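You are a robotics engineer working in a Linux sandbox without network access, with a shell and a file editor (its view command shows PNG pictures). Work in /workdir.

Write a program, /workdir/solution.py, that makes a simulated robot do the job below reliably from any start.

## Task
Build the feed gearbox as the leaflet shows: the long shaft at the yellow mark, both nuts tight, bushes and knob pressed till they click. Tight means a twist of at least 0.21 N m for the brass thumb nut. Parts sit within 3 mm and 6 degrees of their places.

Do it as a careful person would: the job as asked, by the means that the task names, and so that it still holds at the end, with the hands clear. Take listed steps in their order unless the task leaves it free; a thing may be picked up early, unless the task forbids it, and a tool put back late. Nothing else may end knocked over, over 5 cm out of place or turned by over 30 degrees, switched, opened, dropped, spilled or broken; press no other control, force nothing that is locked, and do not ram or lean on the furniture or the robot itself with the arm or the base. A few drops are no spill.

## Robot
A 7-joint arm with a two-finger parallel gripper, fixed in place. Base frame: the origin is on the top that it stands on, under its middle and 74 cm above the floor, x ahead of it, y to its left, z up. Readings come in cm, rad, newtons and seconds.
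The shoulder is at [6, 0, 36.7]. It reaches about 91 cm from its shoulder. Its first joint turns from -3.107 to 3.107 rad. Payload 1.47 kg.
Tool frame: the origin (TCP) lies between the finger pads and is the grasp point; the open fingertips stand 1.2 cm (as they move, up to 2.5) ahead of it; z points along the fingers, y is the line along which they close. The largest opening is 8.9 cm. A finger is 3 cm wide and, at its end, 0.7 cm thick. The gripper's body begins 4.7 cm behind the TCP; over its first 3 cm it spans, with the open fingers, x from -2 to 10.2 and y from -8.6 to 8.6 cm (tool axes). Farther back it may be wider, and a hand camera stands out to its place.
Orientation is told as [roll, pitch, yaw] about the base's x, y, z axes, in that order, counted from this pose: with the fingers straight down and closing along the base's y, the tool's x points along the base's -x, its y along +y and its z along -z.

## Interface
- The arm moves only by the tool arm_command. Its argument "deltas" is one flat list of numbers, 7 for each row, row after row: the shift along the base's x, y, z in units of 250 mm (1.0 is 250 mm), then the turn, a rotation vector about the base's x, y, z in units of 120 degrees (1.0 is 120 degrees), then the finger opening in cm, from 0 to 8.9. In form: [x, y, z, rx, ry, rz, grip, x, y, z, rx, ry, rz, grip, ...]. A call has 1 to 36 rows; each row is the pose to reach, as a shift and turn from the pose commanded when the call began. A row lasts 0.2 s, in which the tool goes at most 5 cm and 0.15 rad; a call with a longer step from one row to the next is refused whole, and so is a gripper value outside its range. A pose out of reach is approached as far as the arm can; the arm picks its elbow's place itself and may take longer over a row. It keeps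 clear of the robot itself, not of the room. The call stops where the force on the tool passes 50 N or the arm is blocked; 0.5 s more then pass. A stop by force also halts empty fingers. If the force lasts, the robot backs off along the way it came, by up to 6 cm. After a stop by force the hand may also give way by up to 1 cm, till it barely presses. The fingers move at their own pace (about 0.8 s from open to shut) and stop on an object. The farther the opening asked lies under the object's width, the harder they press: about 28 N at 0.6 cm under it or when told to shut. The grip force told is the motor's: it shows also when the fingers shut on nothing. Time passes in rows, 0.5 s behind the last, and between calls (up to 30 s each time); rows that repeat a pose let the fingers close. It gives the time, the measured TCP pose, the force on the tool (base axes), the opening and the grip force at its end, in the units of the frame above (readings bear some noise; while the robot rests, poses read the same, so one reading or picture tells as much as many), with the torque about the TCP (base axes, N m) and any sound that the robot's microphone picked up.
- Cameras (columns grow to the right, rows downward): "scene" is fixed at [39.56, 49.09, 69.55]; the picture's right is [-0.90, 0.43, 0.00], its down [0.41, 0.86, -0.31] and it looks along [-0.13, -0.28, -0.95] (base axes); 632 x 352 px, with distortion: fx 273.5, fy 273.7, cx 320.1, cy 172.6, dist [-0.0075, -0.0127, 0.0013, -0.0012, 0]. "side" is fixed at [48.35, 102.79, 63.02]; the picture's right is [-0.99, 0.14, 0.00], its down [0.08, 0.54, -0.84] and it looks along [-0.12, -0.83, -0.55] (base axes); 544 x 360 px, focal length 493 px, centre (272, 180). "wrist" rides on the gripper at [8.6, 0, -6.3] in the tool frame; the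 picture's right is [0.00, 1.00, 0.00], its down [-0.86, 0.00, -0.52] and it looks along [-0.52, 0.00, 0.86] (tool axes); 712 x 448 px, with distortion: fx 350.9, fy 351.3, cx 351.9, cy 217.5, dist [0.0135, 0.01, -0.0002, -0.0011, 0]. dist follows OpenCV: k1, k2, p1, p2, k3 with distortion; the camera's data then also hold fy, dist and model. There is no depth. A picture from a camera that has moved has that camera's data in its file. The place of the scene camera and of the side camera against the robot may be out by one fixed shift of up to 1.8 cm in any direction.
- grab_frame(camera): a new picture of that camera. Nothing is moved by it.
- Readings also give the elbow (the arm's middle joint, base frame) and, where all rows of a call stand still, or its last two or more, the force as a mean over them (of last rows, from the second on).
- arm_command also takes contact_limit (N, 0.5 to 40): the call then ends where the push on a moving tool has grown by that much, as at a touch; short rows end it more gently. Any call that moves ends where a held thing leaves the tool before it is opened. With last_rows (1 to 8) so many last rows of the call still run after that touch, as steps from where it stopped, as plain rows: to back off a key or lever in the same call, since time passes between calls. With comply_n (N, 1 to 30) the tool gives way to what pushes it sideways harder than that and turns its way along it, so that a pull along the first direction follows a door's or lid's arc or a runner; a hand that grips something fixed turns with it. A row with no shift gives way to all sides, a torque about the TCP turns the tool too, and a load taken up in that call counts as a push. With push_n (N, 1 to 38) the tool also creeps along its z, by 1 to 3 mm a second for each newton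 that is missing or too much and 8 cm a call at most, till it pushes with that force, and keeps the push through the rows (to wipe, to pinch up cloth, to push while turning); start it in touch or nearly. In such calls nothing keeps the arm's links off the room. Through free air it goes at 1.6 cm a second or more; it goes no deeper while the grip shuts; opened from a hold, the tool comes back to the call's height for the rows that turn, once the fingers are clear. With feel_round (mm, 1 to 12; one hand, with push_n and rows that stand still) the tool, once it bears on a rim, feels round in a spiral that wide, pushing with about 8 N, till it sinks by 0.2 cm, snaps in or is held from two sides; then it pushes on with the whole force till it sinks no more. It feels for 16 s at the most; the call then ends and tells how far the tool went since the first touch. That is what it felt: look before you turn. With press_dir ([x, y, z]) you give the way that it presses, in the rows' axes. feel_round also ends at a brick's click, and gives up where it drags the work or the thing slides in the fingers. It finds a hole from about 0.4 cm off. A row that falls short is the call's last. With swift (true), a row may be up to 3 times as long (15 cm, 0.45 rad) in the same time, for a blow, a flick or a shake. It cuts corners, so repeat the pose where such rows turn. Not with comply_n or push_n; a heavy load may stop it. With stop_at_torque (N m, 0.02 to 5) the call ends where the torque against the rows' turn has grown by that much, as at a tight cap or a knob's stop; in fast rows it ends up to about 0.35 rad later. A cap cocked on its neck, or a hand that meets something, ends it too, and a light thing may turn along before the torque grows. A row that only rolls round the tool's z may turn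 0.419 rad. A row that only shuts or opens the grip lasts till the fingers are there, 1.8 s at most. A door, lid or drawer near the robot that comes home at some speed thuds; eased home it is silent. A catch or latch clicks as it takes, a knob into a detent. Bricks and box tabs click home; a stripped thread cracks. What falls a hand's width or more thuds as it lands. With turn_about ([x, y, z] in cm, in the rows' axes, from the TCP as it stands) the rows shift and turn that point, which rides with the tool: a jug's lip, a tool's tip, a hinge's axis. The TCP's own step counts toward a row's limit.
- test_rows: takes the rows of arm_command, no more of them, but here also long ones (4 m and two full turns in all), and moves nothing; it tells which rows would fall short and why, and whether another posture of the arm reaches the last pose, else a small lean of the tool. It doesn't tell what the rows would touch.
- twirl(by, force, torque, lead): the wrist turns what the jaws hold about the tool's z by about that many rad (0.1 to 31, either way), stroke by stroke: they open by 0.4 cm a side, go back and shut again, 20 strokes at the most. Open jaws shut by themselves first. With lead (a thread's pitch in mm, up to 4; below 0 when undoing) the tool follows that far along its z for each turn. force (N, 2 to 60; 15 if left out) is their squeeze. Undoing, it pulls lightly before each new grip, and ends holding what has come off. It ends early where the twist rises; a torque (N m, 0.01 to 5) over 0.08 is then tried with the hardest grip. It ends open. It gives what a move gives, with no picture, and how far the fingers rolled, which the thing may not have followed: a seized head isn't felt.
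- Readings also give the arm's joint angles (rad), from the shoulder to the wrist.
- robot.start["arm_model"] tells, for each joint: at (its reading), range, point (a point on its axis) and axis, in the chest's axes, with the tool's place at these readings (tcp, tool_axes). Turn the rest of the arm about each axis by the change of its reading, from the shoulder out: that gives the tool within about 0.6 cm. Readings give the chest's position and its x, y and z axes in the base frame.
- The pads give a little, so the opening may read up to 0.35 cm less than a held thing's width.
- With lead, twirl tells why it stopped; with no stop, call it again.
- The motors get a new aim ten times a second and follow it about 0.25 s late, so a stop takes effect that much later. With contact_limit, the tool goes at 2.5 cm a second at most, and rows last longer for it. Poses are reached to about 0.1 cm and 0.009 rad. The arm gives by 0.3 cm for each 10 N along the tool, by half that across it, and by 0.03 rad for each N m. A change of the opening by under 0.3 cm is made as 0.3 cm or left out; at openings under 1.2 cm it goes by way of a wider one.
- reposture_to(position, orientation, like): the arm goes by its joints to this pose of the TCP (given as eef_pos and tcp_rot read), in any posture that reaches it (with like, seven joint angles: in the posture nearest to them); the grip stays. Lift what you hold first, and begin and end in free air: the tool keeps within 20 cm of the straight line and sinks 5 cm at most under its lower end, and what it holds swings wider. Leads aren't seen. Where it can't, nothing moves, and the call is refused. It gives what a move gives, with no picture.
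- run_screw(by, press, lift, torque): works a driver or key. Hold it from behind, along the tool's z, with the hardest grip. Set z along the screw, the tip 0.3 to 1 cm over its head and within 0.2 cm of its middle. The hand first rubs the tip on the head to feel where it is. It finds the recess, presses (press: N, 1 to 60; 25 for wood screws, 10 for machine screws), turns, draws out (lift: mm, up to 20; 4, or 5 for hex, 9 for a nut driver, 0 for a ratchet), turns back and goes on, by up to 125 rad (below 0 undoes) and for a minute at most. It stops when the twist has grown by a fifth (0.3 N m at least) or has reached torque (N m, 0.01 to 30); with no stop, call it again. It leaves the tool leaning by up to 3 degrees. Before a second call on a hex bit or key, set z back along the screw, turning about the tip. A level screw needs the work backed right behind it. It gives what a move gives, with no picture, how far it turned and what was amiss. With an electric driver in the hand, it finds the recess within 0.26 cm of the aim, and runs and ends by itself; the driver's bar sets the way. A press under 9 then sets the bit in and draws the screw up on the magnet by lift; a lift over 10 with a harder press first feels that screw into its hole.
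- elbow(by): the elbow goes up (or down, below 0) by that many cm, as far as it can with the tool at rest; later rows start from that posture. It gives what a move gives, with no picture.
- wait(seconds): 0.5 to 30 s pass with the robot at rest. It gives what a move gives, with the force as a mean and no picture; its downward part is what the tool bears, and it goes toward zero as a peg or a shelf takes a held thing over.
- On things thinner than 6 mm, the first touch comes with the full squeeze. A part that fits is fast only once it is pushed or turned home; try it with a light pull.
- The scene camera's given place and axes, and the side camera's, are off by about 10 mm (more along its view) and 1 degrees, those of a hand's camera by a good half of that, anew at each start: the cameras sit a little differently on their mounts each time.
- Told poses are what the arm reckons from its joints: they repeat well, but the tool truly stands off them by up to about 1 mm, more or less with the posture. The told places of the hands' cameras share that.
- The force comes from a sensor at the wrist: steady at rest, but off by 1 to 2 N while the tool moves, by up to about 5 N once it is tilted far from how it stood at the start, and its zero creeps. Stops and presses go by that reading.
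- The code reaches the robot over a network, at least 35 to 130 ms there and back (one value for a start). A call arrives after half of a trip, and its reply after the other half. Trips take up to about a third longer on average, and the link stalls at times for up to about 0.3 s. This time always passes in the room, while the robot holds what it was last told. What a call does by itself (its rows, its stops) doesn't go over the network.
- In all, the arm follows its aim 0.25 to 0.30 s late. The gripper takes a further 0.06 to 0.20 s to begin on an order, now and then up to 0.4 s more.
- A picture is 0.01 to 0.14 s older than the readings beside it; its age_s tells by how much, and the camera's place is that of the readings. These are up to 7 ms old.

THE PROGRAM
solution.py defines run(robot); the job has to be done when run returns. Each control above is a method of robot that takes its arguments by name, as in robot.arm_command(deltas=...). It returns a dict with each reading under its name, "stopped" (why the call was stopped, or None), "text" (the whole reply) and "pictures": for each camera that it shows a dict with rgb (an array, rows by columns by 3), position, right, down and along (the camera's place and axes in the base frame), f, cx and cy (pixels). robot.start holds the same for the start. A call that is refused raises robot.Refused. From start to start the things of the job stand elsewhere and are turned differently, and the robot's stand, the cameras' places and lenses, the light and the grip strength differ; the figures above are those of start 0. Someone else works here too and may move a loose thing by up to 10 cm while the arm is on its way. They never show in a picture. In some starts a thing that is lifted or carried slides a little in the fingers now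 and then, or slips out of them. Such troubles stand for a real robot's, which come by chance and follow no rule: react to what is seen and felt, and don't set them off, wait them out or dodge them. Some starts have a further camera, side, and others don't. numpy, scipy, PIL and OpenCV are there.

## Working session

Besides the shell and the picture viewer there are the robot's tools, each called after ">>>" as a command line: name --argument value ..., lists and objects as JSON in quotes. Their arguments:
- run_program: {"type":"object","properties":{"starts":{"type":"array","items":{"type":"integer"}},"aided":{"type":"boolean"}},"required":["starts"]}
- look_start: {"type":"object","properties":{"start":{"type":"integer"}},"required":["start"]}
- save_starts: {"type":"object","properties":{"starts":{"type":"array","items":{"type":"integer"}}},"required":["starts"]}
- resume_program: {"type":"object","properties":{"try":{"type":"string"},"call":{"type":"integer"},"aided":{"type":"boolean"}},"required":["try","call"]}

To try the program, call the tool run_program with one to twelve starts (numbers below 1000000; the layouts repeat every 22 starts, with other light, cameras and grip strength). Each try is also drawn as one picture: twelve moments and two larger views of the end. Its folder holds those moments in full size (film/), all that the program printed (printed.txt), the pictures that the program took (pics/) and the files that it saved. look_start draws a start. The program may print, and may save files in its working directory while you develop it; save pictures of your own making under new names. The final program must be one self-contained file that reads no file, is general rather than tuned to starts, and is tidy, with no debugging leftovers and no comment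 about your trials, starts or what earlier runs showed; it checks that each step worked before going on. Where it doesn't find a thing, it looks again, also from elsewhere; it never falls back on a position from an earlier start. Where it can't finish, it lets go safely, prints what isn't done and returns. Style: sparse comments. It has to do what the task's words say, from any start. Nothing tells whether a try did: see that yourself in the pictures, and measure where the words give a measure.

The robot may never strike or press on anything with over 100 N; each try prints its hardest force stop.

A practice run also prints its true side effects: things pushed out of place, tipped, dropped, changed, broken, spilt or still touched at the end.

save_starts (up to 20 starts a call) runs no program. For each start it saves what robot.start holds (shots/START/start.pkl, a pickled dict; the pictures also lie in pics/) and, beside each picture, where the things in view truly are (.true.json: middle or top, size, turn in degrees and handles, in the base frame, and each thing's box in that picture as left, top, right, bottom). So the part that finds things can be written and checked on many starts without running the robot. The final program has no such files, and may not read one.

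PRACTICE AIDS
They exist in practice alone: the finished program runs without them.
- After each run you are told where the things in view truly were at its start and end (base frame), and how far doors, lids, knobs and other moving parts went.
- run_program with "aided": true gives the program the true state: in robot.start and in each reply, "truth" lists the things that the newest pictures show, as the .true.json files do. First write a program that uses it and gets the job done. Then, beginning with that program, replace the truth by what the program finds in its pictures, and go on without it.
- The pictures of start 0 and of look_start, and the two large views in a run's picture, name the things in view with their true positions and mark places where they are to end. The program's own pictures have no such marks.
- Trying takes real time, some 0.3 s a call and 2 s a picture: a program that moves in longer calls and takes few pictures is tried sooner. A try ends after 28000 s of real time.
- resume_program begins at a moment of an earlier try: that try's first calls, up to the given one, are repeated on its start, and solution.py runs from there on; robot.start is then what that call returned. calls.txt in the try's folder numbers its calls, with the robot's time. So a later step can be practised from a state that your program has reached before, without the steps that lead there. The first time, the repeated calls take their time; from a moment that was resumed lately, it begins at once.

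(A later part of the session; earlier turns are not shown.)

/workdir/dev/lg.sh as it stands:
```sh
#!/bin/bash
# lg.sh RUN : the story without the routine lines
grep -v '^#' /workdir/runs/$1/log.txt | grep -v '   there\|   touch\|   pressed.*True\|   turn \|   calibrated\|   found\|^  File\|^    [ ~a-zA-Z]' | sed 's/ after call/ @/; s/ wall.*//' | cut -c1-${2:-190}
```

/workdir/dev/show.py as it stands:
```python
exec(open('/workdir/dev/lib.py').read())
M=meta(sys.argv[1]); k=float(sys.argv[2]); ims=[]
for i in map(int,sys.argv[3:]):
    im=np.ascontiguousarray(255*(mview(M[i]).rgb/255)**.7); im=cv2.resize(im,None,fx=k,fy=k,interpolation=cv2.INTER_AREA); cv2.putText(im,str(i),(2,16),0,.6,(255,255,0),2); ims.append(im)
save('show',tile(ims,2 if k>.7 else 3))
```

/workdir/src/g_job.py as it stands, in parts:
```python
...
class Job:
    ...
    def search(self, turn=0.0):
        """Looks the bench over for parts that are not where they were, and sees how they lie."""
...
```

>>> run_program --starts '[23,25,26,28,40,41]' --aided true

```text
start 23: the program ran to its end; ended at 2039 s after 918 calls; force stops 0; side effects: none; picture: runs/022_start23/film.png
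truly, at the start (base frame, cm): long gear shaft middle [62.2, 33.2, 5.1], turned -135.0 degrees; shaft washer middle [32.5, 3.5, 2.1], turned -135.0 degrees; short gear shaft middle [65.6, 36.6, 4.0], turned -135.0 degrees; shaft washer middle [28.6, -0.3, 2.1], turned -135.0 degrees; short gear shaft middle [58.8, 29.9, 4.0], turned -135.0 degrees; shaft washer middle [24.7, -4.2, 2.1], turned -135.0 degrees; small gear middle [22.5, 27.8, 0.8], turned -138.0 degrees; large gear middle [18.6, 8.4, 0.8], turned -123.0 degrees; small gear middle [50.8, 41.0, 0.8], turned -38.0 degrees; large gear middle [28.7, 11.7, 0.8], turned -159.0 degrees; gear spacer middle [58.6, 50.0, 0.8], turned -163.0 degrees; gear spacer middle [15.0, -4.2, 0.8], turned 134.0 degrees; gear bridge middle [33.7, 34.4, 0.5], turned 78.0 degrees; flanged bush middle [78.3, 37.4, 1.2], turned 117.0 degrees; flanged bush middle [68.4, 33.2, 1.2], turned -159.0 degrees; flanged bush middle [54.1, 26.2, 1.2], turned 51.0 degrees
truly, at the end (base frame, cm): long gear shaft middle [42.8, 25.1, 5.5], turned -120.0 degrees; shaft washer middle [42.8, 25.1, 6.7], turned -113.0 degrees; short gear shaft middle [37.1, 19.4, 4.5], turned -115.0 degrees; shaft washer middle [39.9, 22.2, 6.7], turned -114.0 degrees; short gear shaft middle [39.9, 22.3, 4.5], turned -123.0 degrees; shaft washer middle [37.1, 19.4, 6.7], turned -86.0 degrees; small gear middle [42.8, 25.1, 4.1], turned 180.0 degrees; large gear middle [37.1, 19.4, 5.7], turned -115.0 degrees; small gear middle [39.9, 22.3, 5.7], turned -63.0 degrees; large gear middle [39.9, 22.2, 4.1], turned 117.0 degrees; gear spacer middle [37.1, 19.4, 4.1], turned -48.0 degrees; gear spacer middle [42.8, 25.1, 5.7], turned 176.0 degrees; gear bridge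 middle [39.9, 22.3, 7.5], turned 45.0 degrees; flanged bush middle [37.1, 19.5, 2.2], turned 129.0 degrees; flanged bush middle [39.9, 22.3, 2.2], turned 27.0 degrees; flanged bush middle [42.8, 25.1, 2.2], turned 61.0 degrees
done
cpu 238 MB 422

start 25: the program ran to its end; ended at 1761 s after 866 calls; force stops 0; side effects: none; picture: runs/022_start25/film.png
truly, at the start (base frame, cm): long gear shaft middle [65.7, 36.7, 5.1], turned -135.0 degrees; shaft washer middle [36.0, 7.0, 2.1], turned -135.0 degrees; short gear shaft middle [69.1, 40.1, 4.1], turned -135.0 degrees; shaft washer middle [32.1, 3.1, 2.1], turned -135.0 degrees; short gear shaft middle [62.3, 33.3, 4.1], turned -135.0 degrees; shaft washer middle [28.2, -0.8, 2.1], turned -135.0 degrees; small gear middle [27.0, 23.0, 0.8], turned 153.0 degrees; large gear middle [20.9, 14.9, 0.8], turned -163.0 degrees; small gear middle [47.4, 42.0, 0.8], turned -7.0 degrees; large gear middle [44.0, 12.9, 0.8], turned -160.0 degrees; gear spacer middle [64.0, 53.6, 0.8], turned -128.0 degrees; gear spacer middle [34.8, -0.2, 0.8], turned -115.0 degrees; gear bridge middle [33.6, 34.0, 0.5], turned -81.0 degrees; flanged bush middle [69.0, 50.0, 1.2], turned 167.0 degrees; flanged bush middle [63.1, 41.3, 1.2], turned 170.0 degrees; flanged bush middle [52.7, 37.6, 1.2], turned -164.0 degrees
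truly, at the end (base frame, cm): long gear shaft middle [46.2, 28.5, 5.5], turned -120.0 degrees; shaft washer middle [46.3, 28.5, 6.7], turned -114.0 degrees; short gear shaft middle [40.6, 22.9, 4.5], turned -119.0 degrees; shaft washer middle [43.4, 25.7, 6.7], turned -114.0 degrees; short gear shaft middle [43.4, 25.7, 4.5], turned -118.0 degrees; shaft washer middle [40.5, 22.9, 6.7], turned -104.0 degrees; small gear middle [46.3, 28.6, 4.1], turned 120.0 degrees; large gear middle [40.5, 22.9, 5.7], turned -119.0 degrees; small gear middle [43.4, 25.7, 5.7], turned 3.0 degrees; large gear middle [43.4, 25.7, 4.1], turned -117.0 degrees; gear spacer middle [46.3, 28.6, 5.7], turned -136.0 degrees; gear spacer middle [40.5, 22.9, 4.1], turned 135.0 degrees; gear bridge middle [43.4, 25.7, 7.5], turned -135.0 degrees; flanged bush middle [40.6, 22.9, 2.2], turned 154.0 degrees; flanged bush middle [43.4, 25.7, 2.2], turned -141.0 degrees; flanged bush middle [46.2, 28.6, 2.2], turned -173.0 degrees
done
cpu 181 MB 434

start 26: the program ran to its end; ended at 1845 s after 832 calls; force stops 0; side effects: none; picture: runs/022_start26/film.png
truly, at the start (base frame, cm): long gear shaft middle [72.5, -15.5, 5.1], turned 180.0 degrees; shaft washer middle [30.5, -15.5, 2.1], turned 180.0 degrees; short gear shaft middle [77.3, -15.5, 4.1], turned 180.0 degrees; shaft washer middle [25.0, -15.5, 2.1], turned 180.0 degrees; short gear shaft middle [67.7, -15.5, 4.1], turned 180.0 degrees; shaft washer middle [19.5, -15.5, 2.1], turned 180.0 degrees; small gear middle [26.4, -1.1, 0.8], turned -35.0 degrees; large gear middle [16.9, -5.8, 0.8], turned -147.0 degrees; small gear middle [63.0, -7.1, 0.8], turned -17.0 degrees; large gear middle [44.0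, -18.7, 0.8], turned 64.0 degrees; gear spacer middle [71.7, 1.8, 0.8], turned 13.0 degrees; gear spacer middle [58.9, 12.3, 0.8], turned -78.0 degrees; gear bridge middle [47.6, 1.8, 0.5], turned 170.0 degrees; flanged bush middle [85.9, -11.0, 1.2], turned 159.0 degrees; flanged bush middle [65.6, -1.1, 1.2], turned 82.0 degrees; flanged bush middle [69.5, -5.5, 1.2], turned -98.0 degrees
truly, at the end (base frame, cm): long gear shaft middle [53.0, -7.5, 5.5], turned -165.0 degrees; shaft washer middle [53.0, -7.5, 6.7], turned -53.0 degrees; short gear shaft middle [45.0, -7.5, 4.5], turned -166.0 degrees; shaft washer middle [49.0, -7.5, 6.7], turned -158.0 degrees; short gear shaft middle [49.0, -7.5, 4.5], turned -168.0 degrees; shaft washer middle [45.0, -7.5, 6.7], turned 142.0 degrees; small gear middle [48.9, -7.5, 5.7], turned -47.0 degrees; large gear middle [45.0, -7.5, 5.7], turned -106.0 degrees; small gear middle [53.0, -7.5, 4.1], turned -45.0 degrees; large gear middle [48.9, -7.5, 4.1], turned 72.0 degrees; gear spacer middle [53.0, -7.6, 5.7], turned -2.0 degrees; gear spacer middle [45.0, -7.5, 4.1], turned -88.0 degrees; gear bridge middle [48.9, -7.5, 7.5], turned 180.0 degrees; flanged bush middle [45.0, -7.5, 2.2], turned 154.0 degrees; flanged bush middle [53.0, -7.5, 2.2], turned 67.0 degrees; flanged bush middle [49.0, -7.5, 2.2], turned -113.0 degrees
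done
cpu 156 MB 416

start 28: the program ran to its end; ended at 3029 s after 1548 calls; force stops 1, the hardest at 50 N; side effects: gear nut on the floor; picture: runs/022_start28/film.png
truly, at the start (base frame, cm): long gear shaft middle [62.2, 40.3, 5.1], turned -135.0 degrees; shaft washer middle [32.5, 10.6, 2.1], turned -135.0 degrees; short gear shaft middle [65.6, 43.7, 4.1], turned -135.0 degrees; shaft washer middle [28.6, 6.7, 2.1], turned -135.0 degrees; short gear shaft middle [58.8, 36.9, 4.1], turned -135.0 degrees; shaft washer middle [24.8, 2.8, 2.1], turned -135.0 degrees; small gear middle [22.4, 18.7, 0.8], turned -110.0 degrees; large gear middle [17.0, 11.5, 0.8], turned -157.0 degrees; small gear middle [59.5, 43.8, 0.8], turned -45.0 degrees; large gear middle [38.6, 17.1, 0.8], turned 69.0 degrees; gear spacer middle [47.8, 58.4, 0.8], turned -89.0 degrees; gear spacer middle [27.4, -6.0, 0.8], turned -104.0 degrees; gear bridge middle [28.0, 34.4, 0.5], turned 3.0 degrees; flanged bush middle [71.8, 44.2, 1.2], turned -109.0 degrees; flanged bush middle [47.4, 51.3, 1.2], turned -39.0 degrees; flanged bush middle [52.5, 34.1, 1.2], turned -56.0 degrees
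truly, at the end (base frame, cm): long gear shaft middle [42.8, 32.2, 5.5], turned -105.0 degrees; shaft washer middle [42.7, 32.1, 6.7], turned -109.0 degrees; short gear shaft middle [37.1, 26.5, 4.5], turned -105.0 degrees; shaft washer middle [40.0, 29.3, 6.7], turned -99.0 degrees; short gear shaft middle [39.9, 29.4, 4.5], turned -94.0 degrees; shaft washer middle [37.1, 26.5, 6.7], turned -89.0 degrees; small gear middle [42.8, 32.2, 4.1], turned -106.0 degrees; large gear middle [37.1, 26.5, 5.7], turned -167.0 degrees; small gear middle [39.9, 29.4, 5.7], turned 24.0 degrees; large gear middle [40.0, 29.4, 4.1], turned 144.0 degrees; gear spacer middle [37.1, 26.6, 4.1], turned 12.0 degrees; gear spacer middle [42.7, 32.2, 5.7], turned -39.0 degrees; gear bridge middle [39.9, 29.3, 7.5], turned 45.0 degrees; flanged bush middle [37.1, 26.5, 2.2], turned -92.0 degrees; flanged bush middle [40.0, 29.3, 2.2], turned 175.0 degrees; flanged bush middle [42.8, 32.2, 2.2], turned -20.0 degrees
shot(i); FUMBLE[:] = [rng] if i in chosen else []; JOB.do(STEPS[i])
                                                           ~~~~~~^^^^^^^^^^
  File "solution.py", line 1867, in do
    raise Trouble(f'the {step.kind.name} could not be fitted')
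<run_path>.Trouble: the thumb nut could not be fitted

cpu 658 MB 600

start 40: the program ran to its end; ended at 1551 s after 740 calls; force stops 0; side effects: none; picture: runs/022_start40/film.png
truly, at the start (base frame, cm): long gear shaft middle [62.2, 33.2, 5.1], turned -135.0 degrees; shaft washer middle [32.5, 3.5, 2.1], turned -135.0 degrees; short gear shaft middle [65.6, 36.6, 4.0], turned -135.0 degrees; shaft washer middle [28.6, -0.3, 2.1], turned -135.0 degrees; short gear shaft middle [58.8, 29.9, 4.0], turned -135.0 degrees; shaft washer middle [24.7, -4.2, 2.1], turned -135.0 degrees; small gear middle [34.5, 26.2, 0.8], turned 149.0 degrees; large gear middle [21.1, 8.1, 0.8], turned -152.0 degrees; small gear middle [51.2, 41.2, 0.8], turned 70.0 degrees; large gear middle [27.4, 13.2, 0.8], turned 49.0 degrees; gear spacer middle [58.1, 17.9, 0.8], turned -57.0 degrees; gear spacer middle [25.5, 34.4, 0.8], turned -82.0 degrees; gear bridge middle [39.0, 2.6, 0.5], turned 48.0 degrees; flanged bush middle [55.9, 44.6, 1.2], turned 46.0 degrees; flanged bush middle [47.6, 33.4, 1.2], turned -160.0 degrees; flanged bush middle [51.0, 16.0, 1.2], turned -178.0 degrees
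truly, at the end (base frame, cm): long gear shaft middle [42.8, 25.1, 5.5], turned -120.0 degrees; shaft washer middle [42.8, 25.1, 6.7], turned -111.0 degrees; short gear shaft middle [37.1, 19.4, 4.5], turned -149.0 degrees; shaft washer middle [39.9, 22.2, 6.7], turned -104.0 degrees; short gear shaft middle [39.9, 22.2, 4.5], turned -117.0 degrees; shaft washer middle [37.1, 19.4, 6.7], turned -104.0 degrees; small gear middle [42.8, 25.1, 4.1], turned 120.0 degrees; large gear middle [37.1, 19.4, 5.7], turned -29.0 degrees; small gear middle [39.9, 22.2, 5.7], turned 63.0 degrees; large gear middle [39.9, 22.2, 4.1], turned 63.0 degrees; gear spacer middle [37.1, 19.4, 4.1], turned -131.0 degrees; gear spacer middle [42.8, 25.1, 5.7], turned -112.0 degrees; gear bridge middle [39.9, 22.2, 7.5], turned 45.0 degrees; flanged bush middle [37.1, 19.5, 2.2], turned 36.0 degrees; flanged bush middle [39.9, 22.3, 2.2], turned -170.0 degrees; flanged bush middle [42.8, 25.1, 2.2], turned -168.0 degrees
done
cpu 163 MB 379

start 41: the program ran to its end; ended at 2122 s after 1019 calls; force stops 0; side effects: none; picture: runs/022_start41/film.png
truly, at the start (base frame, cm): long gear shaft middle [72.4, -15.5, 5.1], turned 180.0 degrees; shaft washer middle [30.4, -15.5, 2.1], turned 180.0 degrees; short gear shaft middle [77.2, -15.5, 4.1], turned 180.0 degrees; shaft washer middle [24.9, -15.5, 2.1], turned 180.0 degrees; short gear shaft middle [67.6, -15.5, 4.1], turned 180.0 degrees; shaft washer middle [19.4, -15.5, 2.1], turned 180.0 degrees; small gear middle [31.0, 8.2, 0.8], turned 160.0 degrees; large gear middle [18.5, -3.1, 0.8], turned -171.0 degrees; small gear middle [64.0, 1.5, 0.8], turned -66.0 degrees; large gear middle [28.5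, -9.7, 0.8], turned -174.0 degrees; gear spacer middle [52.4, -17.8, 0.8], turned -77.0 degrees; gear spacer middle [14.2, -14.4, 0.8], turned 0.0 degrees; gear bridge middle [47.7, 0.4, 0.5], turned -166.0 degrees; flanged bush middle [69.3, 7.0, 1.2], turned -68.0 degrees; flanged bush middle [74.3, -10.0, 1.2], turned 155.0 degrees; flanged bush middle [75.3, -4.3, 1.2], turned 169.0 degrees
truly, at the end (base frame, cm): long gear shaft middle [52.9, -7.5, 5.5], turned -166.0 degrees; shaft washer middle [52.8, -7.5, 6.7], turned -167.0 degrees; short gear shaft middle [44.9, -7.5, 4.5], turned -165.0 degrees; shaft washer middle [48.9, -7.5, 6.7], turned -157.0 degrees; short gear shaft middle [48.9, -7.5, 4.5], turned 30.0 degrees; shaft washer middle [44.9, -7.5, 6.7], turned -135.0 degrees; small gear middle [48.9, -7.5, 5.7], turned 150.0 degrees; large gear middle [44.9, -7.5, 5.7], turned 135.0 degrees; small gear middle [52.9, -7.5, 4.1], turned -45.0 degrees; large gear middle [48.9, -7.5, 4.1], turned -90.0 degrees; gear spacer middle [44.9, -7.5, 4.1], turned -57.0 degrees; gear spacer middle [52.9, -7.5, 5.7], turned -4.0 degrees; gear bridge middle [48.8, -7.5, 7.5], turned 180.0 degrees; flanged bush middle [52.9, -7.5, 2.2], turned -91.0 degrees; flanged bush middle [48.9, -7.5, 2.2], turned -159.0 degrees; flanged bush middle [44.9, -7.5, 2.2], turned 154.0 degrees
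done
cpu 409 MB 432
```

```bash
cd /workdir; cat > dev/st.sh <<'E'
#!/bin/bash
# st.sh RUN : only the steps with trouble
/workdir/dev/lg.sh $1 ${2:-150} | grep -v '   locate\|   plan\|   hold 0.0[08] 0.00' | awk '/^====/{if(t)printf "%s",b; b="";t=0} {b=b $0 "\n"} /TROUBLE|REFUSED|Trace/{t=1} END{if(t)printf "%s",b}'
E
chmod +x dev/st.sh; dev/st.sh 022_start28; grep -n "50 N\|force on the tool passed\|blocked" runs/022_start28/log.txt | cut -c1-260
```

```text
==== step 1 bush @ 72
   grasp bush [47.31, 51.27, 4.14] -130.00 0.00 3.50 0.67 2.40
   PRACTICE DROP bush [47.33, 51.28, 13.64] 5.64 1.74
   TROUBLE the bush slipped out of the fingers
   spots [[21.4, 12.3, 0.6]] ['bush']
   identify [21.38, 12.3, 0.6] [('bush', 1.1)]
   stray bush [47.22, 51.36, 0.72] 73.38 0.00
   grasp bush [46.45, 53.1, 3.46] -66.54 -8.00 3.50 0.49 2.40
   sink 0.15 0.15 [7.81, 11.0]
   parked bush 12.00 53.35
   identify [8.0, 11.0, 1.27] [('bush', 1.33)]
   stray bush [37.68, 42.63, 0.0] 0.00 -0.00
   grasp bush [37.67, 42.64, 4.14] -130.00 0.00 3.50 0.67 2.40
   TROUBLE the bush slipped out of the fingers
   spots [[6.7, 14.7, 0.6]] ['bush']
   identify [6.7, 14.67, 0.6] [('bush', 1.05)]
   stray bush [35.67, 43.8, 0.81] 78.53 0.00
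   grasp bush [33.59, 44.45, 3.42] -17.12 -16.00 3.50 0.49 2.40
REFUSED reposture_to it found no way there; nothing moved
REFUSED reposture_to it found no way there; nothing moved
   sink 0.08 -0.13 [8.9, 16.98]
   parked bush 6.00 56.55
   identify [9.0, 17.0, 1.21] [('bush', 1.33)]
   stray bush [34.27, 47.78, 0.0] 0.00 -0.00
   grasp bush [34.24, 47.77, 4.14] -120.00 0.00 3.50 0.67 2.40
   sink 1.05 1.14 [0.051, -0.011]
==== step 4 short shaft @ 362
   grasp short shaft [58.73, 36.87, 6.33] -165.16 0.00 2.20 1.50 1.10
   PRACTICE DROP short shaft [58.85, 36.97, 15.87] 7.76 14.33
   TROUBLE the short shaft slipped out of the fingers
   spots [[23.5, -7.8, 2.8], [20.5, -12.6, 0.6]] ['short shaft']
   identify [23.5, -7.75, 2.8] [('short shaft', 0.44)]
   identify [20.5, -12.65, 0.6] [('short shaft', 0.85)]
   stray short shaft [63.4, 38.68, 0.58] 90.00 0.00
   grasp short shaft [63.38, 34.04, 2.6] -90.41 0.00 2.20 0.51 1.10
   sink 0.58 0.61 [11.46, 11.51]
   parked short shaft 90.00 0.11
   identify [8.0, 11.0, 0.58] [('short shaft', 0.87)]
   stray short shaft [39.87, 45.5, 0.58] 90.00 0.00
   grasp short shaft [36.91, 41.0, 2.82] -126.62 52.00 2.20 0.29 1.10
   TROUBLE the short shaft slipped out of the fingers
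   spots [[5.6, 11.1, 0.6], [23.5, -7.8, 2.8]] ['short shaft']
   identify [5.61, 11.05, 0.6] [('short shaft', 0.89)]
   stray short shaft [38.37, 43.51, 0.58] 90.00 0.00
   grasp short shaft [35.06, 39.67, 2.91] -134.59 46.00 2.20 0.28 1.10
   hold 0.08 -6.00 0.01 0.52
   sink 1.02 1.06 [0.039, 0.009]
   is_at short shaft 0.50 0.41
==== step 6 small gear @ 565
REFUSED reposture_to it found no way there; nothing moved
   grasp small gear [22.33, 18.71, 2.89] -124.69 0.00 4.47 1.00 3.37
   sink 4.92 4.66 [4.01, -0.03]
   sink 3.30 3.28 [4.03, -0.03]
   is_at small gear 0.38 0.76
==== step 17 thumb nut @ 900
REFUSED reposture_to it found no way there; nothing moved
   grasp thumb nut [16.31, 28.34, 2.94] -80.00 0.00 3.90 1.06 2.80
   TROUBLE the thumb nut slipped out of the fingers
   spots [[-23.4, 17.4, 0.7], [-23.5, 17.6, 0.6]] ['thumb nut']
   identify [-23.4, 17.38, 0.74] [('thumb nut', 1.16)]
   stray thumb nut [10.99, 25.02, 1.48] 180.00 0.00
   grasp thumb nut [10.65, 25.81, 3.13] -68.88 -37.00 3.90 0.30 2.80
   PRACTICE DROP thumb nut [8.17, 32.46, 13.22] 6.74 11.30
   TROUBLE the thumb nut slipped out of the fingers
   spots [] ['thumb nut']
   identify [-20.24, 24.64, -0.73] [('thumb nut', 0.0)]
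   identify [-23.56, 17.13, 0.74] [('thumb nut', 0.0)]
   spots [] ['thumb nut']
   identify [-20.24, 24.64, -0.73] [('thumb nut', 0.0)]
   identify [-23.56, 17.13, 0.74] [('thumb nut', 0.0)]
   surveyed 8 1
   spots [] ['thumb nut']
   identify [-20.24, 24.64, -0.73] [('thumb nut', 0.0)]
   identify [-23.56, 17.13, 0.74] [('thumb nut', 0.0)]
   surveyed 8 0
   spots [[-48.5, -7.5, 0.6], [-49.0, -17.7, 0.6]] ['thumb nut']
   identify [-48.53, -7.5, 0.6] [('thumb nut', 0.65)]
   identify [-46.91, -8.37, 1.54] [('thumb nut', 0.67)]
   identify [-48.98, -17.66, 0.6] [('thumb nut', 0.79)]
   stray thumb nut [18.01, -17.64, 0.94] 60.57 0.00
   grasp thumb nut [19.25, -19.52, 3.23] 123.67 -8.00 3.90 0.86 2.80
   TROUBLE the thumb nut slipped out of the fingers
   spots [[-48.6, -22.2, 0.6], [-45.0, -8.7, 0.6]] ['thumb nut']
   identify [-48.55, -22.19, 0.6] [('thumb nut', 0.73)]
   stray thumb nut [18.2, -17.88, 0.7] 28.28 0.32
   grasp thumb nut [20.74, -18.27, 3.14] 171.70 -32.00 3.90 0.58 2.80
   TROUBLE the fingers met something beside the thumb nut
   spots [[-48.6, -22.3, 0.6], [-44.9, -8.7, 0.6]] ['thumb nut']
   identify [-48.57, -22.26, 0.6] [('thumb nut', 0.77)]
   stray thumb nut [18.67, -17.54, 0.78] 17.30 0.55
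   grasp thumb nut [19.42, -18.56, 3.58] 128.83 -8.00 3.90 0.94 2.80
   TROUBLE the arm was stopped on its way
   spots [[-38.7, -22.3, 0.6], [-32.1, -5.6, 1.0]] ['thumb nut']
   identify [-38.74, -22.32, 0.6] [('thumb nut', 0.56)]
   identify [-32.1, -5.61, 1.03] [('thumb nut', 0.87)]
   stray thumb nut [21.0, 3.87, 2.26] 90.00 0.90
   TROUBLE there is no place to look from
   spots [[-32.2, -5.3, 0.9], [-38.1, -20.5, 0.6]] ['thumb nut']
   identify [-32.16, -5.31, 0.94] [('thumb nut', 0.96)]
   stray thumb nut [20.99, 3.84, 2.26] 90.00 0.90
   TROUBLE the thumb nut lies where the fingers cannot get at it
   spots [[-32.1, -5.6, 1.0], [-37.2, -21.9, 0.6], [-40.6, -26.9, 0.6]] ['thumb nut']
   identify [-32.09, -5.59, 1.03] [('thumb nut', 0.91)]
   stray thumb nut [20.91, 3.8, 2.26] 90.00 0.90
   TROUBLE the thumb nut lies where the fingers cannot get at it
   spots [[-32.2, -5.6, 1.0], [-37.9, -20.6, 0.6], [-41.4, -28.2, 0.6]] ['thumb nut']
   identify [-32.16, -5.63, 1.03] [('thumb nut', 0.92)]
   stray thumb nut [20.96, 3.83, 2.26] 90.00 0.90
   TROUBLE the thumb nut lies where the fingers cannot get at it
   spots [[-32.1, -5.6, 1.0], [-42.6, -29.6, 0.6]] ['thumb nut']
   identify [-32.15, -5.62, 1.03] [('thumb nut', 0.9)]
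   stray thumb nut [20.96, 3.83, 2.25] 90.00 0.90
Traceback (most recent call last):
<run_path>.Trouble: the thumb nut could not be fitted
1469:#1157 repo  t2262 p[8.74, -16.92, 11.72] yaw69.3 F[0.4, 0.3, -0.5] Tz-0.01 w0.0 q-1.5 -0.2 -0.0 3.0 0.2 0.8 0.2 the wrist leant on something, up to 38 N | stopped: the arm was blocked (hand on something outside)
1483:#1169 repo  t2284 p[14.0, -18.54, 17.98] yaw-165.5 F[0.6, 0.4, -1.2] Tz-0.03 w0.0 q-1.6 -0.3 0.0 2.9 0.4 1.1 -2.1 the wrist leant on something, up to 30 N | stopped: the arm was blocked (hand on something outside)
1511:#1191 arm_  t2327 p[19.07, -19.09, 7.57] yaw123.9 F[0.2, 0.1, -0.7] Tz0.01 w2.76 q stopped in row 2: the force on the tool passed its limit at 50 N (the readings are from after the stop)
```

```bash
cd /workdir && grep -n "identify\|look" runs/022_start28/log.txt | awk -F: '$1>1380 && $1<1620' | grep -B2 identify | cut -c1-90 | head -40; sed -n 1462,1486p runs/022_start28/log.txt | cut -c1-170
```

```text
1413:#1106 look 232
1416:#1109 look 233
1417:   identify [-20.24, 24.64, -0.73] [('thumb nut', 0.0)]
--
1426:#1118 look 236
1429:#1121 look 237
1430:   identify [-23.56, 17.13, 0.74] [('thumb nut', 0.0)]
--
1463:#1151 look 246
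1468:#1156 look 247
1470:   identify [-48.53, -7.5, 0.6] [('thumb nut', 0.65)]
--
1478:#1165 look 249
1481:#1168 look 250
1482:   identify [-46.91, -8.37, 1.54] [('thumb nut', 0.67)]
--
1489:#1175 look 252
1492:#1178 look 253
1493:   identify [-48.98, -17.66, 0.6] [('thumb nut', 0.79)]
--
1556:#1233 look 266
1559:#1236 look 267
1560:   identify [-48.55, -22.19, 0.6] [('thumb nut', 0.73)]
#1150 arm_  t2254 p[19.14, -8.03, 11.53] yaw-164.7 F[-0.2, 0.7, -0.5] Tz0.09 w0.0 q 
#1151 look 246
#1152 repo  t2255 p[19.12, -7.98, 17.55] yaw-164.7 F[-0.1, 0.6, -0.5] Tz0.08 w0.0 q-0.2 -0.6 -0.0 3.0 -0.2 1.1 -0.4 
#1153 repo  t2257 p[10.29, -17.23, 18.66] yaw85.3 F[0.3, 0.3, -0.7] Tz0.02 w0.0 q-1.4 -0.6 -0.0 3.0 0.1 1.0 0.2 
#1154 repo  t2258 p[10.29, -17.17, 12.59] yaw85.3 F[0.0, 0.4, -0.4] Tz0.01 w0.0 q-1.4 -0.3 -0.0 3.0 0.1 0.7 0.2 
#1155 arm_  t2260 p[10.29, -17.21, 12.61] yaw85.3 F[0.2, 0.1, -0.6] Tz0.02 w0.0 q 
#1156 look 247
#1157 repo  t2262 p[8.74, -16.92, 11.72] yaw69.3 F[0.4, 0.3, -0.5] Tz-0.01 w0.0 q-1.5 -0.2 -0.0 3.0 0.2 0.8 0.2 the wrist leant on something, up to 38 N | stopped: the ar
   identify [-48.53, -7.5, 0.6] [('thumb nut', 0.65)]
#1158 repo  t2268 p[29.58, -10.14, 22.5] yaw-155.7 F[0.0, 0.5, -0.4] Tz0.0 w0.0 q-0.4 -0.6 0.0 2.9 -0.0 0.9 -0.8 
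#1159 repo  t2269 p[20.32, -6.25, 12.47] yaw-155.4 F[0.0, 0.5, -0.1] Tz0.09 w0.0 q-0.2 -0.3 0.0 3.0 -0.3 0.8 -0.3 
#1160 arm_  t2270 p[20.48, -6.21, 12.48] yaw-155.5 F[0.0, 0.6, -0.1] Tz0.09 w0.0 q 
#1161 arm_  t2271 p[20.48, -6.21, 12.48] yaw-155.5 F[-0.1, 0.8, -0.1] Tz0.1 w0.0 q 
#1162 look 248
#1163 repo  t2273 p[18.9, -12.81, 13.57] yaw154.1 F[-0.2, 0.5, -0.5] Tz0.05 w0.0 q-0.7 -0.4 -0.0 3.0 -0.1 0.8 -0.2 
#1164 arm_  t2274 p[18.9, -12.79, 13.55] yaw154.3 F[0.2, 0.5, -0.5] Tz0.06 w0.0 q 
#1165 look 249
#1166 repo  t2276 p[16.86, -14.12, 14.04] yaw134.3 F[0.0, 0.1, -0.6] Tz0.02 w0.0 q-0.9 -0.5 -0.0 3.1 -0.0 0.7 -0.1 
#1167 arm_  t2277 p[16.85, -14.12, 14.03] yaw134.3 F[0.0, 0.1, -0.5] Tz0.03 w0.0 q 
#1168 look 250
   identify [-46.91, -8.37, 1.54] [('thumb nut', 0.67)]
#1169 repo  t2284 p[14.0, -18.54, 17.98] yaw-165.5 F[0.6, 0.4, -1.2] Tz-0.03 w0.0 q-1.6 -0.3 0.0 2.9 0.4 1.1 -2.1 the wrist leant on something, up to 30 N | stopped: the 
#1170 repo  t2287 p[21.07, -18.13, 14.03] yaw173.3 F[0.1, 0.6, -0.7] Tz0.01 w0.0 q-0.9 -0.4 -0.0 3.1 -0.0 0.5 -0.8 the wrist leant on something, up to 7 N
#1171 arm_  t2288 p[21.05, -18.14, 14.04] yaw173.4 F[0.1, 0.5, -0.6] Tz0.01 w0.0 q 
#1172 look 251
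```

View /workdir/runs/022_start28/film.png

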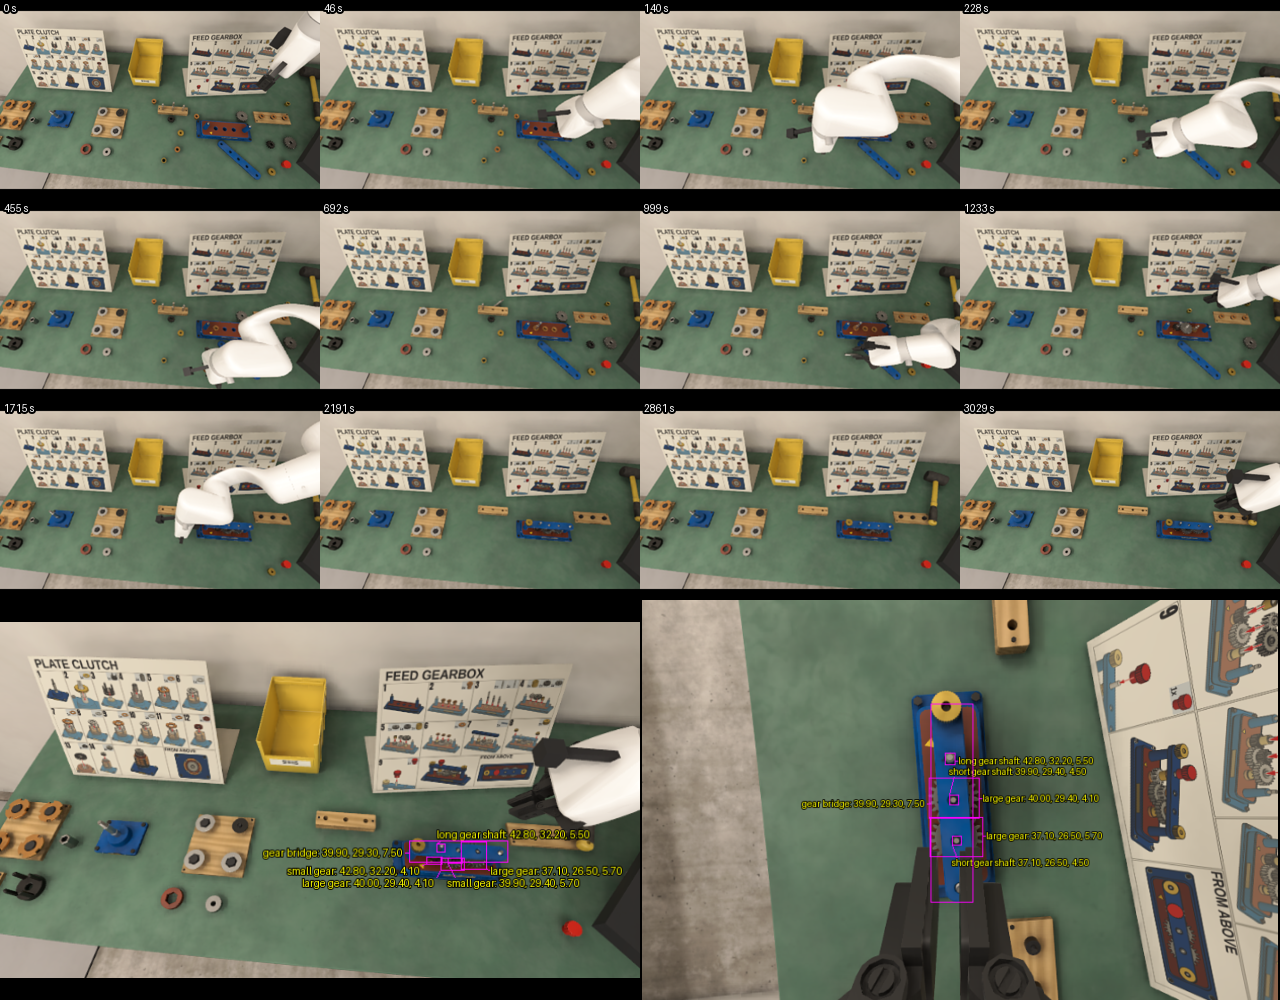

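```bash
cd /workdir && python dev/show.py 022_start28 0.6 1 7 8 238 244 245 246 247 249 251 252 253; cat runs/02*/log.txt | grep -A1 '   identify' | grep -v '^--' | python -c "
import sys,re,collections
L=sys.stdin.read().split('\n'); D=collections.defaultdict(list)
for l in L:
    m=re.search(r\"identify \[(.*?)\] \[\('(.*?)', (.*?)\)\]\",l)
    if m: D[m[2]].append(float(m[3]))
for k,v in D.items(): print(k,sorted(v))
"
```

```text
bush [0.88, 0.9, 0.94, 0.96, 0.97, 1.05, 1.06, 1.1, 1.13, 1.14, 1.15, 1.18, 1.19, 1.21, 1.22, 1.25, 1.25, 1.27, 1.27, 1.28, 1.28, 1.28, 1.29, 1.29, 1.3, 1.3, 1.3, 1.3, 1.3, 1.31, 1.31, 1.31, 1.31, 1.33, 1.33, 1.33, 1.34, 1.35, 1.35, 1.36, 1.36, 1.36, 1.41]
spacer [1.38, 1.38, 1.38, 1.44, 1.46]
long shaft [0.86]
small gear [0.85, 0.87, 0.92]
washer [1.08, 1.14, 1.23, 1.31, 1.45, 1.5]
bridge [1.46, 1.52]
thumb nut [0.0, 0.0, 0.0, 0.0, 0.0, 0.0, 0.56, 0.65, 0.67, 0.73, 0.77, 0.79, 0.87, 0.9, 0.91, 0.92, 0.96, 1.16, 1.39, 1.44, 1.47]
short shaft [0.39, 0.44, 0.57, 0.76, 0.81, 0.85, 0.85, 0.86, 0.86, 0.87, 0.89, 0.89, 0.91, 0.97]
large gear [0.0, 1.05, 1.07, 1.12, 1.16, 1.18, 1.18, 1.2, 1.22, 1.25, 1.28]
knob [1.24, 1.26, 1.28, 1.35, 1.43, 1.47, 1.48, 1.51]
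```

View /workdir/v/show.png

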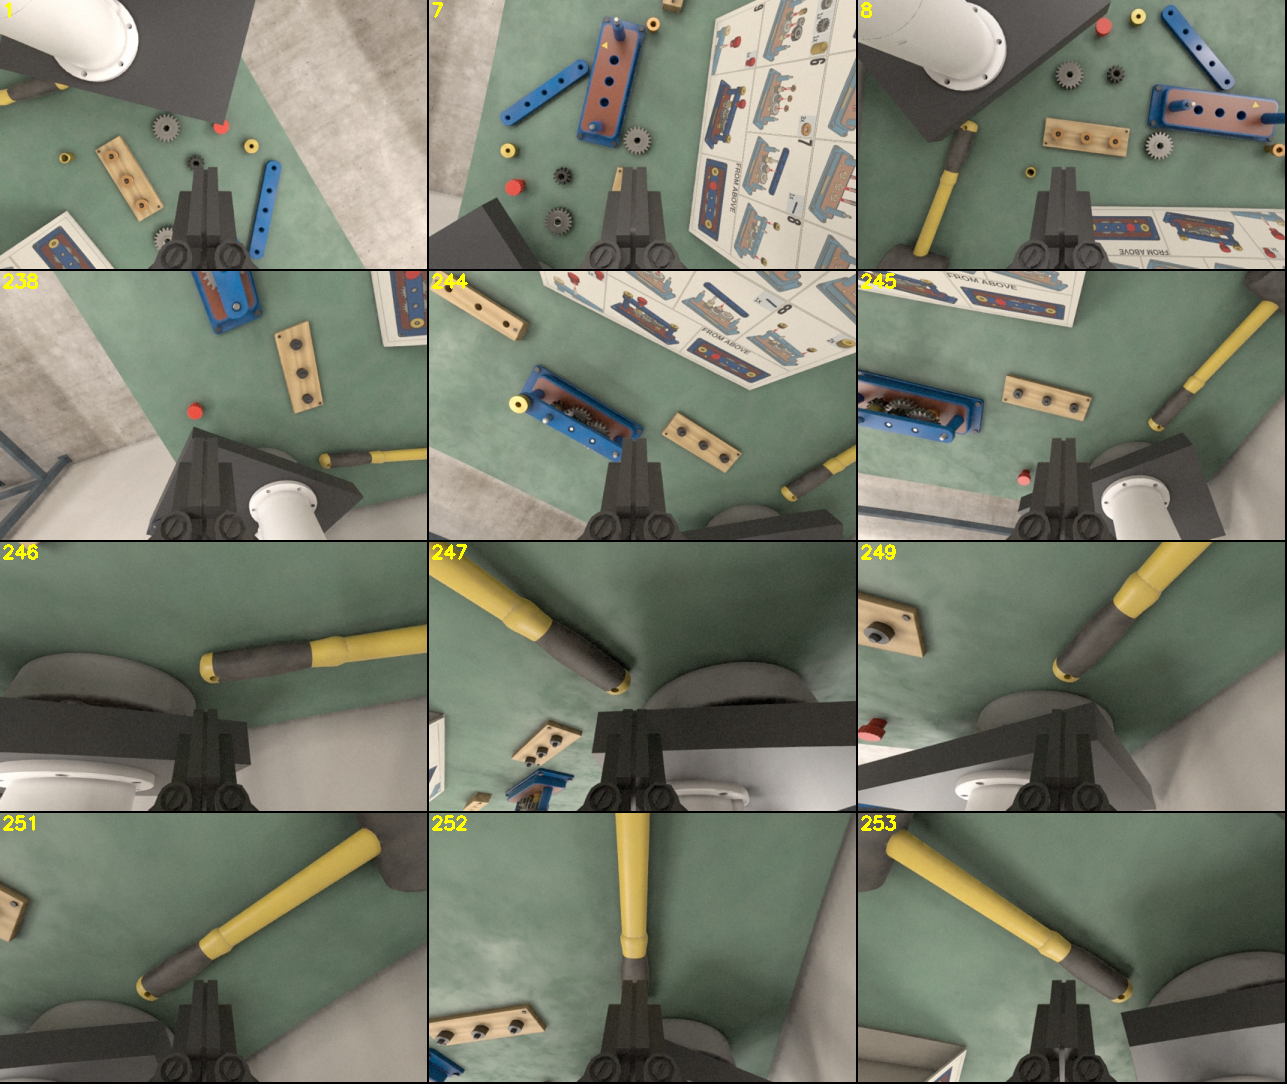

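```bash
cd /workdir && for s in 23 25 26 40 41; do echo "##### $s"; dev/st.sh 022_start$s 130 | grep -v '   sink\|   is_at\|   spots\|REFUSED'; done
```

```text
##### 23
==== step 1 bush @ 70
   grasp bush [68.09, 33.42, 4.14] -40.00 0.00 3.50 0.67 2.40
   PRACTICE DROP bush [68.38, 33.16, 13.65] 5.75 9.68
   TROUBLE the bush slipped out of the fingers
   identify [25.75, -21.32, 0.6] [('bush', 1.29)]
   stray bush [73.24, 25.37, 2.27] 180.00 0.00
   grasp bush [71.82, 24.87, 3.38] -160.52 57.00 2.62 0.70 1.52
   parked bush 96.00 -26.99
   identify [5.0, -10.0, 1.3] [('bush', 0.96)]
   stray bush [51.95, 19.14, 0.76] 76.82 0.00
   grasp bush [49.25, 18.03, 3.3] -158.44 40.00 3.50 0.52 2.40
   parked bush 0.00 -36.95
   identify [14.0, 10.0, 1.14] [('bush', 1.35)]
   stray bush [42.7, 39.19, 0.0] 0.00 -0.00
   grasp bush [42.75, 39.18, 4.14] -130.00 0.00 3.50 0.67 2.40
==== step 7 large gear @ 386
   grasp large gear [28.55, 11.26, 2.64] 65.81 0.00 6.50 1.00 5.40
   PRACTICE DROP large gear [28.68, 11.61, 13.25] 9.15 14.01
   TROUBLE the large gear slipped out of the fingers
   identify [4.12, -2.0, 3.2] [('large gear', 0.0)]
   identify [-11.99, -11.79, 0.8] [('large gear', 1.16)]
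   stray large gear [39.78, 5.39, 0.0] 0.00 -0.00
   grasp large gear [39.85, 5.35, 2.94] -49.35 8.00 6.50 0.71 5.40
==== step 18 knob @ 759
   grasp knob [15.62, 24.88, 3.71] -110.00 0.00 4.10 1.38 3.00
   PRACTICE DROP knob [15.6, 24.86, 13.75] 9.10 2.10
   TROUBLE the knob slipped out of the fingers
   identify [-9.17, 16.83, 1.29] [('knob', 1.35)]
   stray knob [21.33, 27.96, 2.58] 180.00 0.00
   grasp knob [21.76, 28.75, 4.2] -115.18 -37.00 3.18 0.71 2.08
   parked knob 102.00 40.81
   identify [-0.0, 11.0, 1.69] [('knob', 1.24)]
   stray knob [30.96, 28.86, 1.45] 90.00 0.00
   grasp knob [32.95, 30.97, 3.13] -132.79 -37.00 4.10 0.85 3.00
   parked knob 0.00 53.10
   identify [6.0, 11.0, 1.29] [('knob', 1.47)]
   stray knob [36.35, 34.31, 0.0] 0.00 -0.00
   grasp knob [36.33, 34.29, 3.71] -130.00 0.00 4.10 1.38 3.00
##### 25
==== step 7 large gear @ 277
   grasp large gear [44.04, 12.91, 2.64] 173.11 0.00 6.50 1.00 5.40
   PRACTICE DROP large gear [44.08, 12.92, 13.3] 4.49 2.14
   TROUBLE the large gear slipped out of the fingers
   identify [-8.38, -8.87, 0.6] [('large gear', 1.05)]
   stray large gear [43.88, 10.99, 0.0] 0.00 -0.00
   grasp large gear [43.89, 11.0, 2.64] 173.25 0.00 6.50 1.00 5.40
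==== step 11 large gear @ 471
   grasp large gear [20.98, 14.86, 2.82] -171.70 -16.00 6.50 0.85 5.40
   PRACTICE DROP large gear [20.92, 14.89, 13.3] 6.61 2.61
   TROUBLE the large gear slipped out of the fingers
   identify [-23.59, 8.24, 0.8] [('large gear', 1.12)]
   stray large gear [20.89, 14.83, 0.0] 0.00 0.00
   grasp large gear [20.97, 14.85, 2.82] -171.88 -16.00 6.50 0.85 5.40
==== step 12 washer @ 559
   grasp washer [35.95, 6.97, 4.29] -170.00 0.00 3.50 0.55 2.40
==== step 18 knob @ 700
   grasp knob [15.69, 9.49, 3.76] 180.00 -32.00 4.10 1.17 3.00
   PRACTICE DROP knob [22.88, 9.52, 13.77] 5.15 7.84
   TROUBLE the knob slipped out of the fingers
   identify [-19.86, 1.13, 0.6] [('knob', 1.28)]
   stray knob [28.56, 12.48, 2.58] 180.00 0.00
   grasp knob [29.24, 12.4, 4.27] 175.42 -32.00 3.18 0.76 2.08
   parked knob 102.00 45.80
   identify [0.0, 11.0, 1.69] [('knob', 1.26)]
   stray knob [34.82, 32.12, 1.45] 90.00 0.00
   grasp knob [36.48, 34.45, 3.13] -126.05 -37.00 4.10 0.85 3.00
   parked knob 0.00 53.22
   identify [6.0, 10.0, 1.29] [('knob', 1.43)]
   stray knob [40.42, 36.97, 0.0] 0.00 0.00
   grasp knob [40.45, 36.94, 3.71] -130.00 0.00 4.10 1.38 3.00
##### 26
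==== step 12 washer @ 413
   grasp washer [30.58, -15.48, 4.29] 150.00 0.00 3.50 0.55 2.40
   PRACTICE DROP washer [30.55, -15.51, 12.66] 9.31 7.08
   TROUBLE the washer slipped out of the fingers
   identify [-17.1, -11.63, 0.72] [('washer', 1.31)]
   stray washer [32.01, -18.96, 0.5] 26.44 0.00
   grasp washer [32.04, -20.25, 2.86] 92.42 0.00 3.50 0.38 2.40
   parked washer 6.00 20.33
   identify [0.0, -10.0, 0.44] [('washer', 1.45)]
   stray washer [49.19, -17.62, -0.04] 0.00 0.00
   grasp washer [49.2, -17.64, 2.62] 160.00 0.00 3.50 0.27 2.40
==== step 14 washer @ 548
   grasp washer [19.63, -15.54, 4.3] 130.00 -8.00 3.50 0.54 2.40
   PRACTICE DROP washer [19.57, -15.53, 12.62] 6.71 9.21
   TROUBLE the washer slipped out of the fingers
   identify [-31.61, -9.01, 1.39] [('washer', 1.08)]
   stray washer [17.82, -16.25, 1.38] 25.79 0.90
   grasp washer [18.05, -16.25, 4.0] -171.00 -32.00 3.50 0.41 2.40
   parked washer 78.00 21.50
   identify [0.0, -10.0, 1.25] [('washer', 1.5)]
   stray washer [50.03, -17.78, -0.04] 0.00 0.00
   grasp washer [50.02, -17.77, 2.62] 160.00 0.00 3.50 0.27 2.40
==== step 18 knob @ 735
   grasp knob [37.23, 10.95, 3.71] -160.00 0.00 4.10 1.38 3.00
   PRACTICE DROP knob [37.2, 10.95, 13.83] 6.08 9.70
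   TROUBLE the knob slipped out of the fingers
   identify [-12.3, 16.99, 1.29] [('knob', 1.48)]
   stray knob [36.7, 9.47, 0.0] 0.00 0.00
   grasp knob [36.71, 9.49, 3.71] -160.00 0.00 4.10 1.38 3.00
##### 40
==== step 5 short shaft @ 175
   grasp short shaft [65.55, 36.61, 6.33] -164.86 0.00 2.20 1.50 1.10
   PRACTICE DROP short shaft [65.62, 36.63, 15.85] 4.50 11.15
   TROUBLE the short shaft slipped out of the fingers
   identify [28.13, -7.88, 2.8] [('short shaft', 0.39)]
   identify [28.77, -15.71, 0.6] [('short shaft', 0.97)]
   stray short shaft [73.82, 33.74, 0.58] 90.00 0.00
   grasp short shaft [69.61, 30.29, 2.71] -148.27 57.00 2.20 0.30 1.10
==== step 6 small gear @ 267
   grasp small gear [34.45, 26.13, 2.89] 133.83 0.00 4.47 1.00 3.37
   PRACTICE DROP small gear [34.45, 26.18, 13.29] 6.00 12.56
   TROUBLE the small gear slipped out of the fingers
   identify [-1.03, 9.42, 0.8] [('small gear', 0.92)]
   stray small gear [32.51, 28.14, 0.0] 0.00 -0.00
   grasp small gear [32.5, 28.14, 2.89] -137.34 0.00 4.47 1.00 3.37
==== step 11 large gear @ 448
   grasp large gear [21.17, 8.11, 2.82] -142.88 -16.00 6.50 0.85 5.40
   PRACTICE DROP large gear [21.18, 8.1, 13.3] 8.81 8.37
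   TROUBLE the large gear slipped out of the fingers
   identify [-22.87, 2.87, 0.6] [('large gear', 1.18)]
   stray large gear [24.39, 7.94, 0.0] 0.00 0.00
   grasp large gear [24.44, 7.98, 2.68] -166.38 -8.00 6.50 0.97 5.40
##### 41
==== step 0 bush @ 41
   grasp bush [69.34, 7.01, 4.14] -170.00 0.00 3.50 0.67 2.40
   TROUBLE the bush is not where it was
   identify [22.64, 8.81, 0.6] [('bush', 1.3)]
   stray bush [71.25, 1.09, 0.0] 0.00 -0.00
   grasp bush [71.27, 1.12, 4.14] 180.00 0.00 3.50 0.67 2.40
==== step 4 short shaft @ 202
   grasp short shaft [67.63, -15.49, 6.33] 149.93 0.00 2.20 1.50 1.10
   PRACTICE DROP short shaft [67.69, -15.47, 15.86] 9.85 3.09
   TROUBLE the short shaft slipped out of the fingers
   identify [18.63, -7.88, 2.8] [('short shaft', 0.57)]
   identify [21.75, -12.61, 2.56] [('short shaft', 0.76)]
   stray short shaft [70.03, -24.01, 0.58] 90.00 0.00
   grasp short shaft [71.03, -20.51, 2.6] 73.84 0.00 2.20 0.51 1.10
   parked short shaft 90.00 -0.00
   identify [13.0, 18.0, 0.58] [('short shaft', 0.86)]
   stray short shaft [65.47, 11.19, 0.58] 90.00 0.00
   grasp short shaft [60.15, 10.17, 2.71] -169.57 57.00 2.20 0.30 1.10
   TROUBLE the short shaft slipped out of the fingers
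   identify [10.89, 20.1, 0.6] [('short shaft', 0.91)]
   stray short shaft [63.03, 13.38, 0.58] 90.00 0.00
   grasp short shaft [57.78, 12.15, 2.71] -167.12 57.00 2.20 0.30 1.10
==== step 11 large gear @ 563
   grasp large gear [18.78, -3.08, 2.91] 161.16 -24.00 6.50 0.79 5.40
   TROUBLE the large gear slipped out of the fingers
   identify [-31.0, 3.21, 0.6] [('large gear', 1.07)]
   stray large gear [19.52, -1.99, 0.0] 0.00 -0.00
   grasp large gear [19.77, -2.02, 2.91] 167.36 -24.00 6.50 0.79 5.40
   parked large gear 0.00 -24.12
   identify [-4.0, 15.0, 0.8] [('large gear', 1.18)]
   stray large gear [44.89, 7.54, 0.0] 0.00 -0.00
   grasp large gear [44.89, 7.54, 2.64] -133.45 0.00 6.50 1.00 5.40
==== step 15 bridge @ 744
   grasp bridge [49.32, 0.82, 2.91] -165.78 -8.00 4.10 0.65 3.00
   PRACTICE DROP bridge [47.85, 0.47, 12.96] 8.85 4.57
   TROUBLE the bridge slipped out of the fingers
   identify [-1.17, 7.99, 0.48] [('bridge', 1.46)]
   stray bridge [47.76, 0.51, 0.0] 0.00 -0.00
   grasp bridge [49.31, 0.88, 2.91] -166.90 -8.00 4.10 0.65 3.00
==== step 18 knob @ 907
   grasp knob [29.41, -2.58, 3.71] 180.00 0.00 4.10 1.38 3.00
   PRACTICE DROP knob [29.35, -2.59, 13.77] 4.66 0.50
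   TROUBLE the knob slipped out of the fingers
   identify [-21.38, 4.73, 1.29] [('knob', 1.51)]
   stray knob [27.52, -2.74, 0.0] 0.00 -0.00
   grasp knob [27.62, -2.76, 3.73] 180.00 -8.00 4.10 1.37 3.00
   hold 0.24 0.00 0.12 0.54
```

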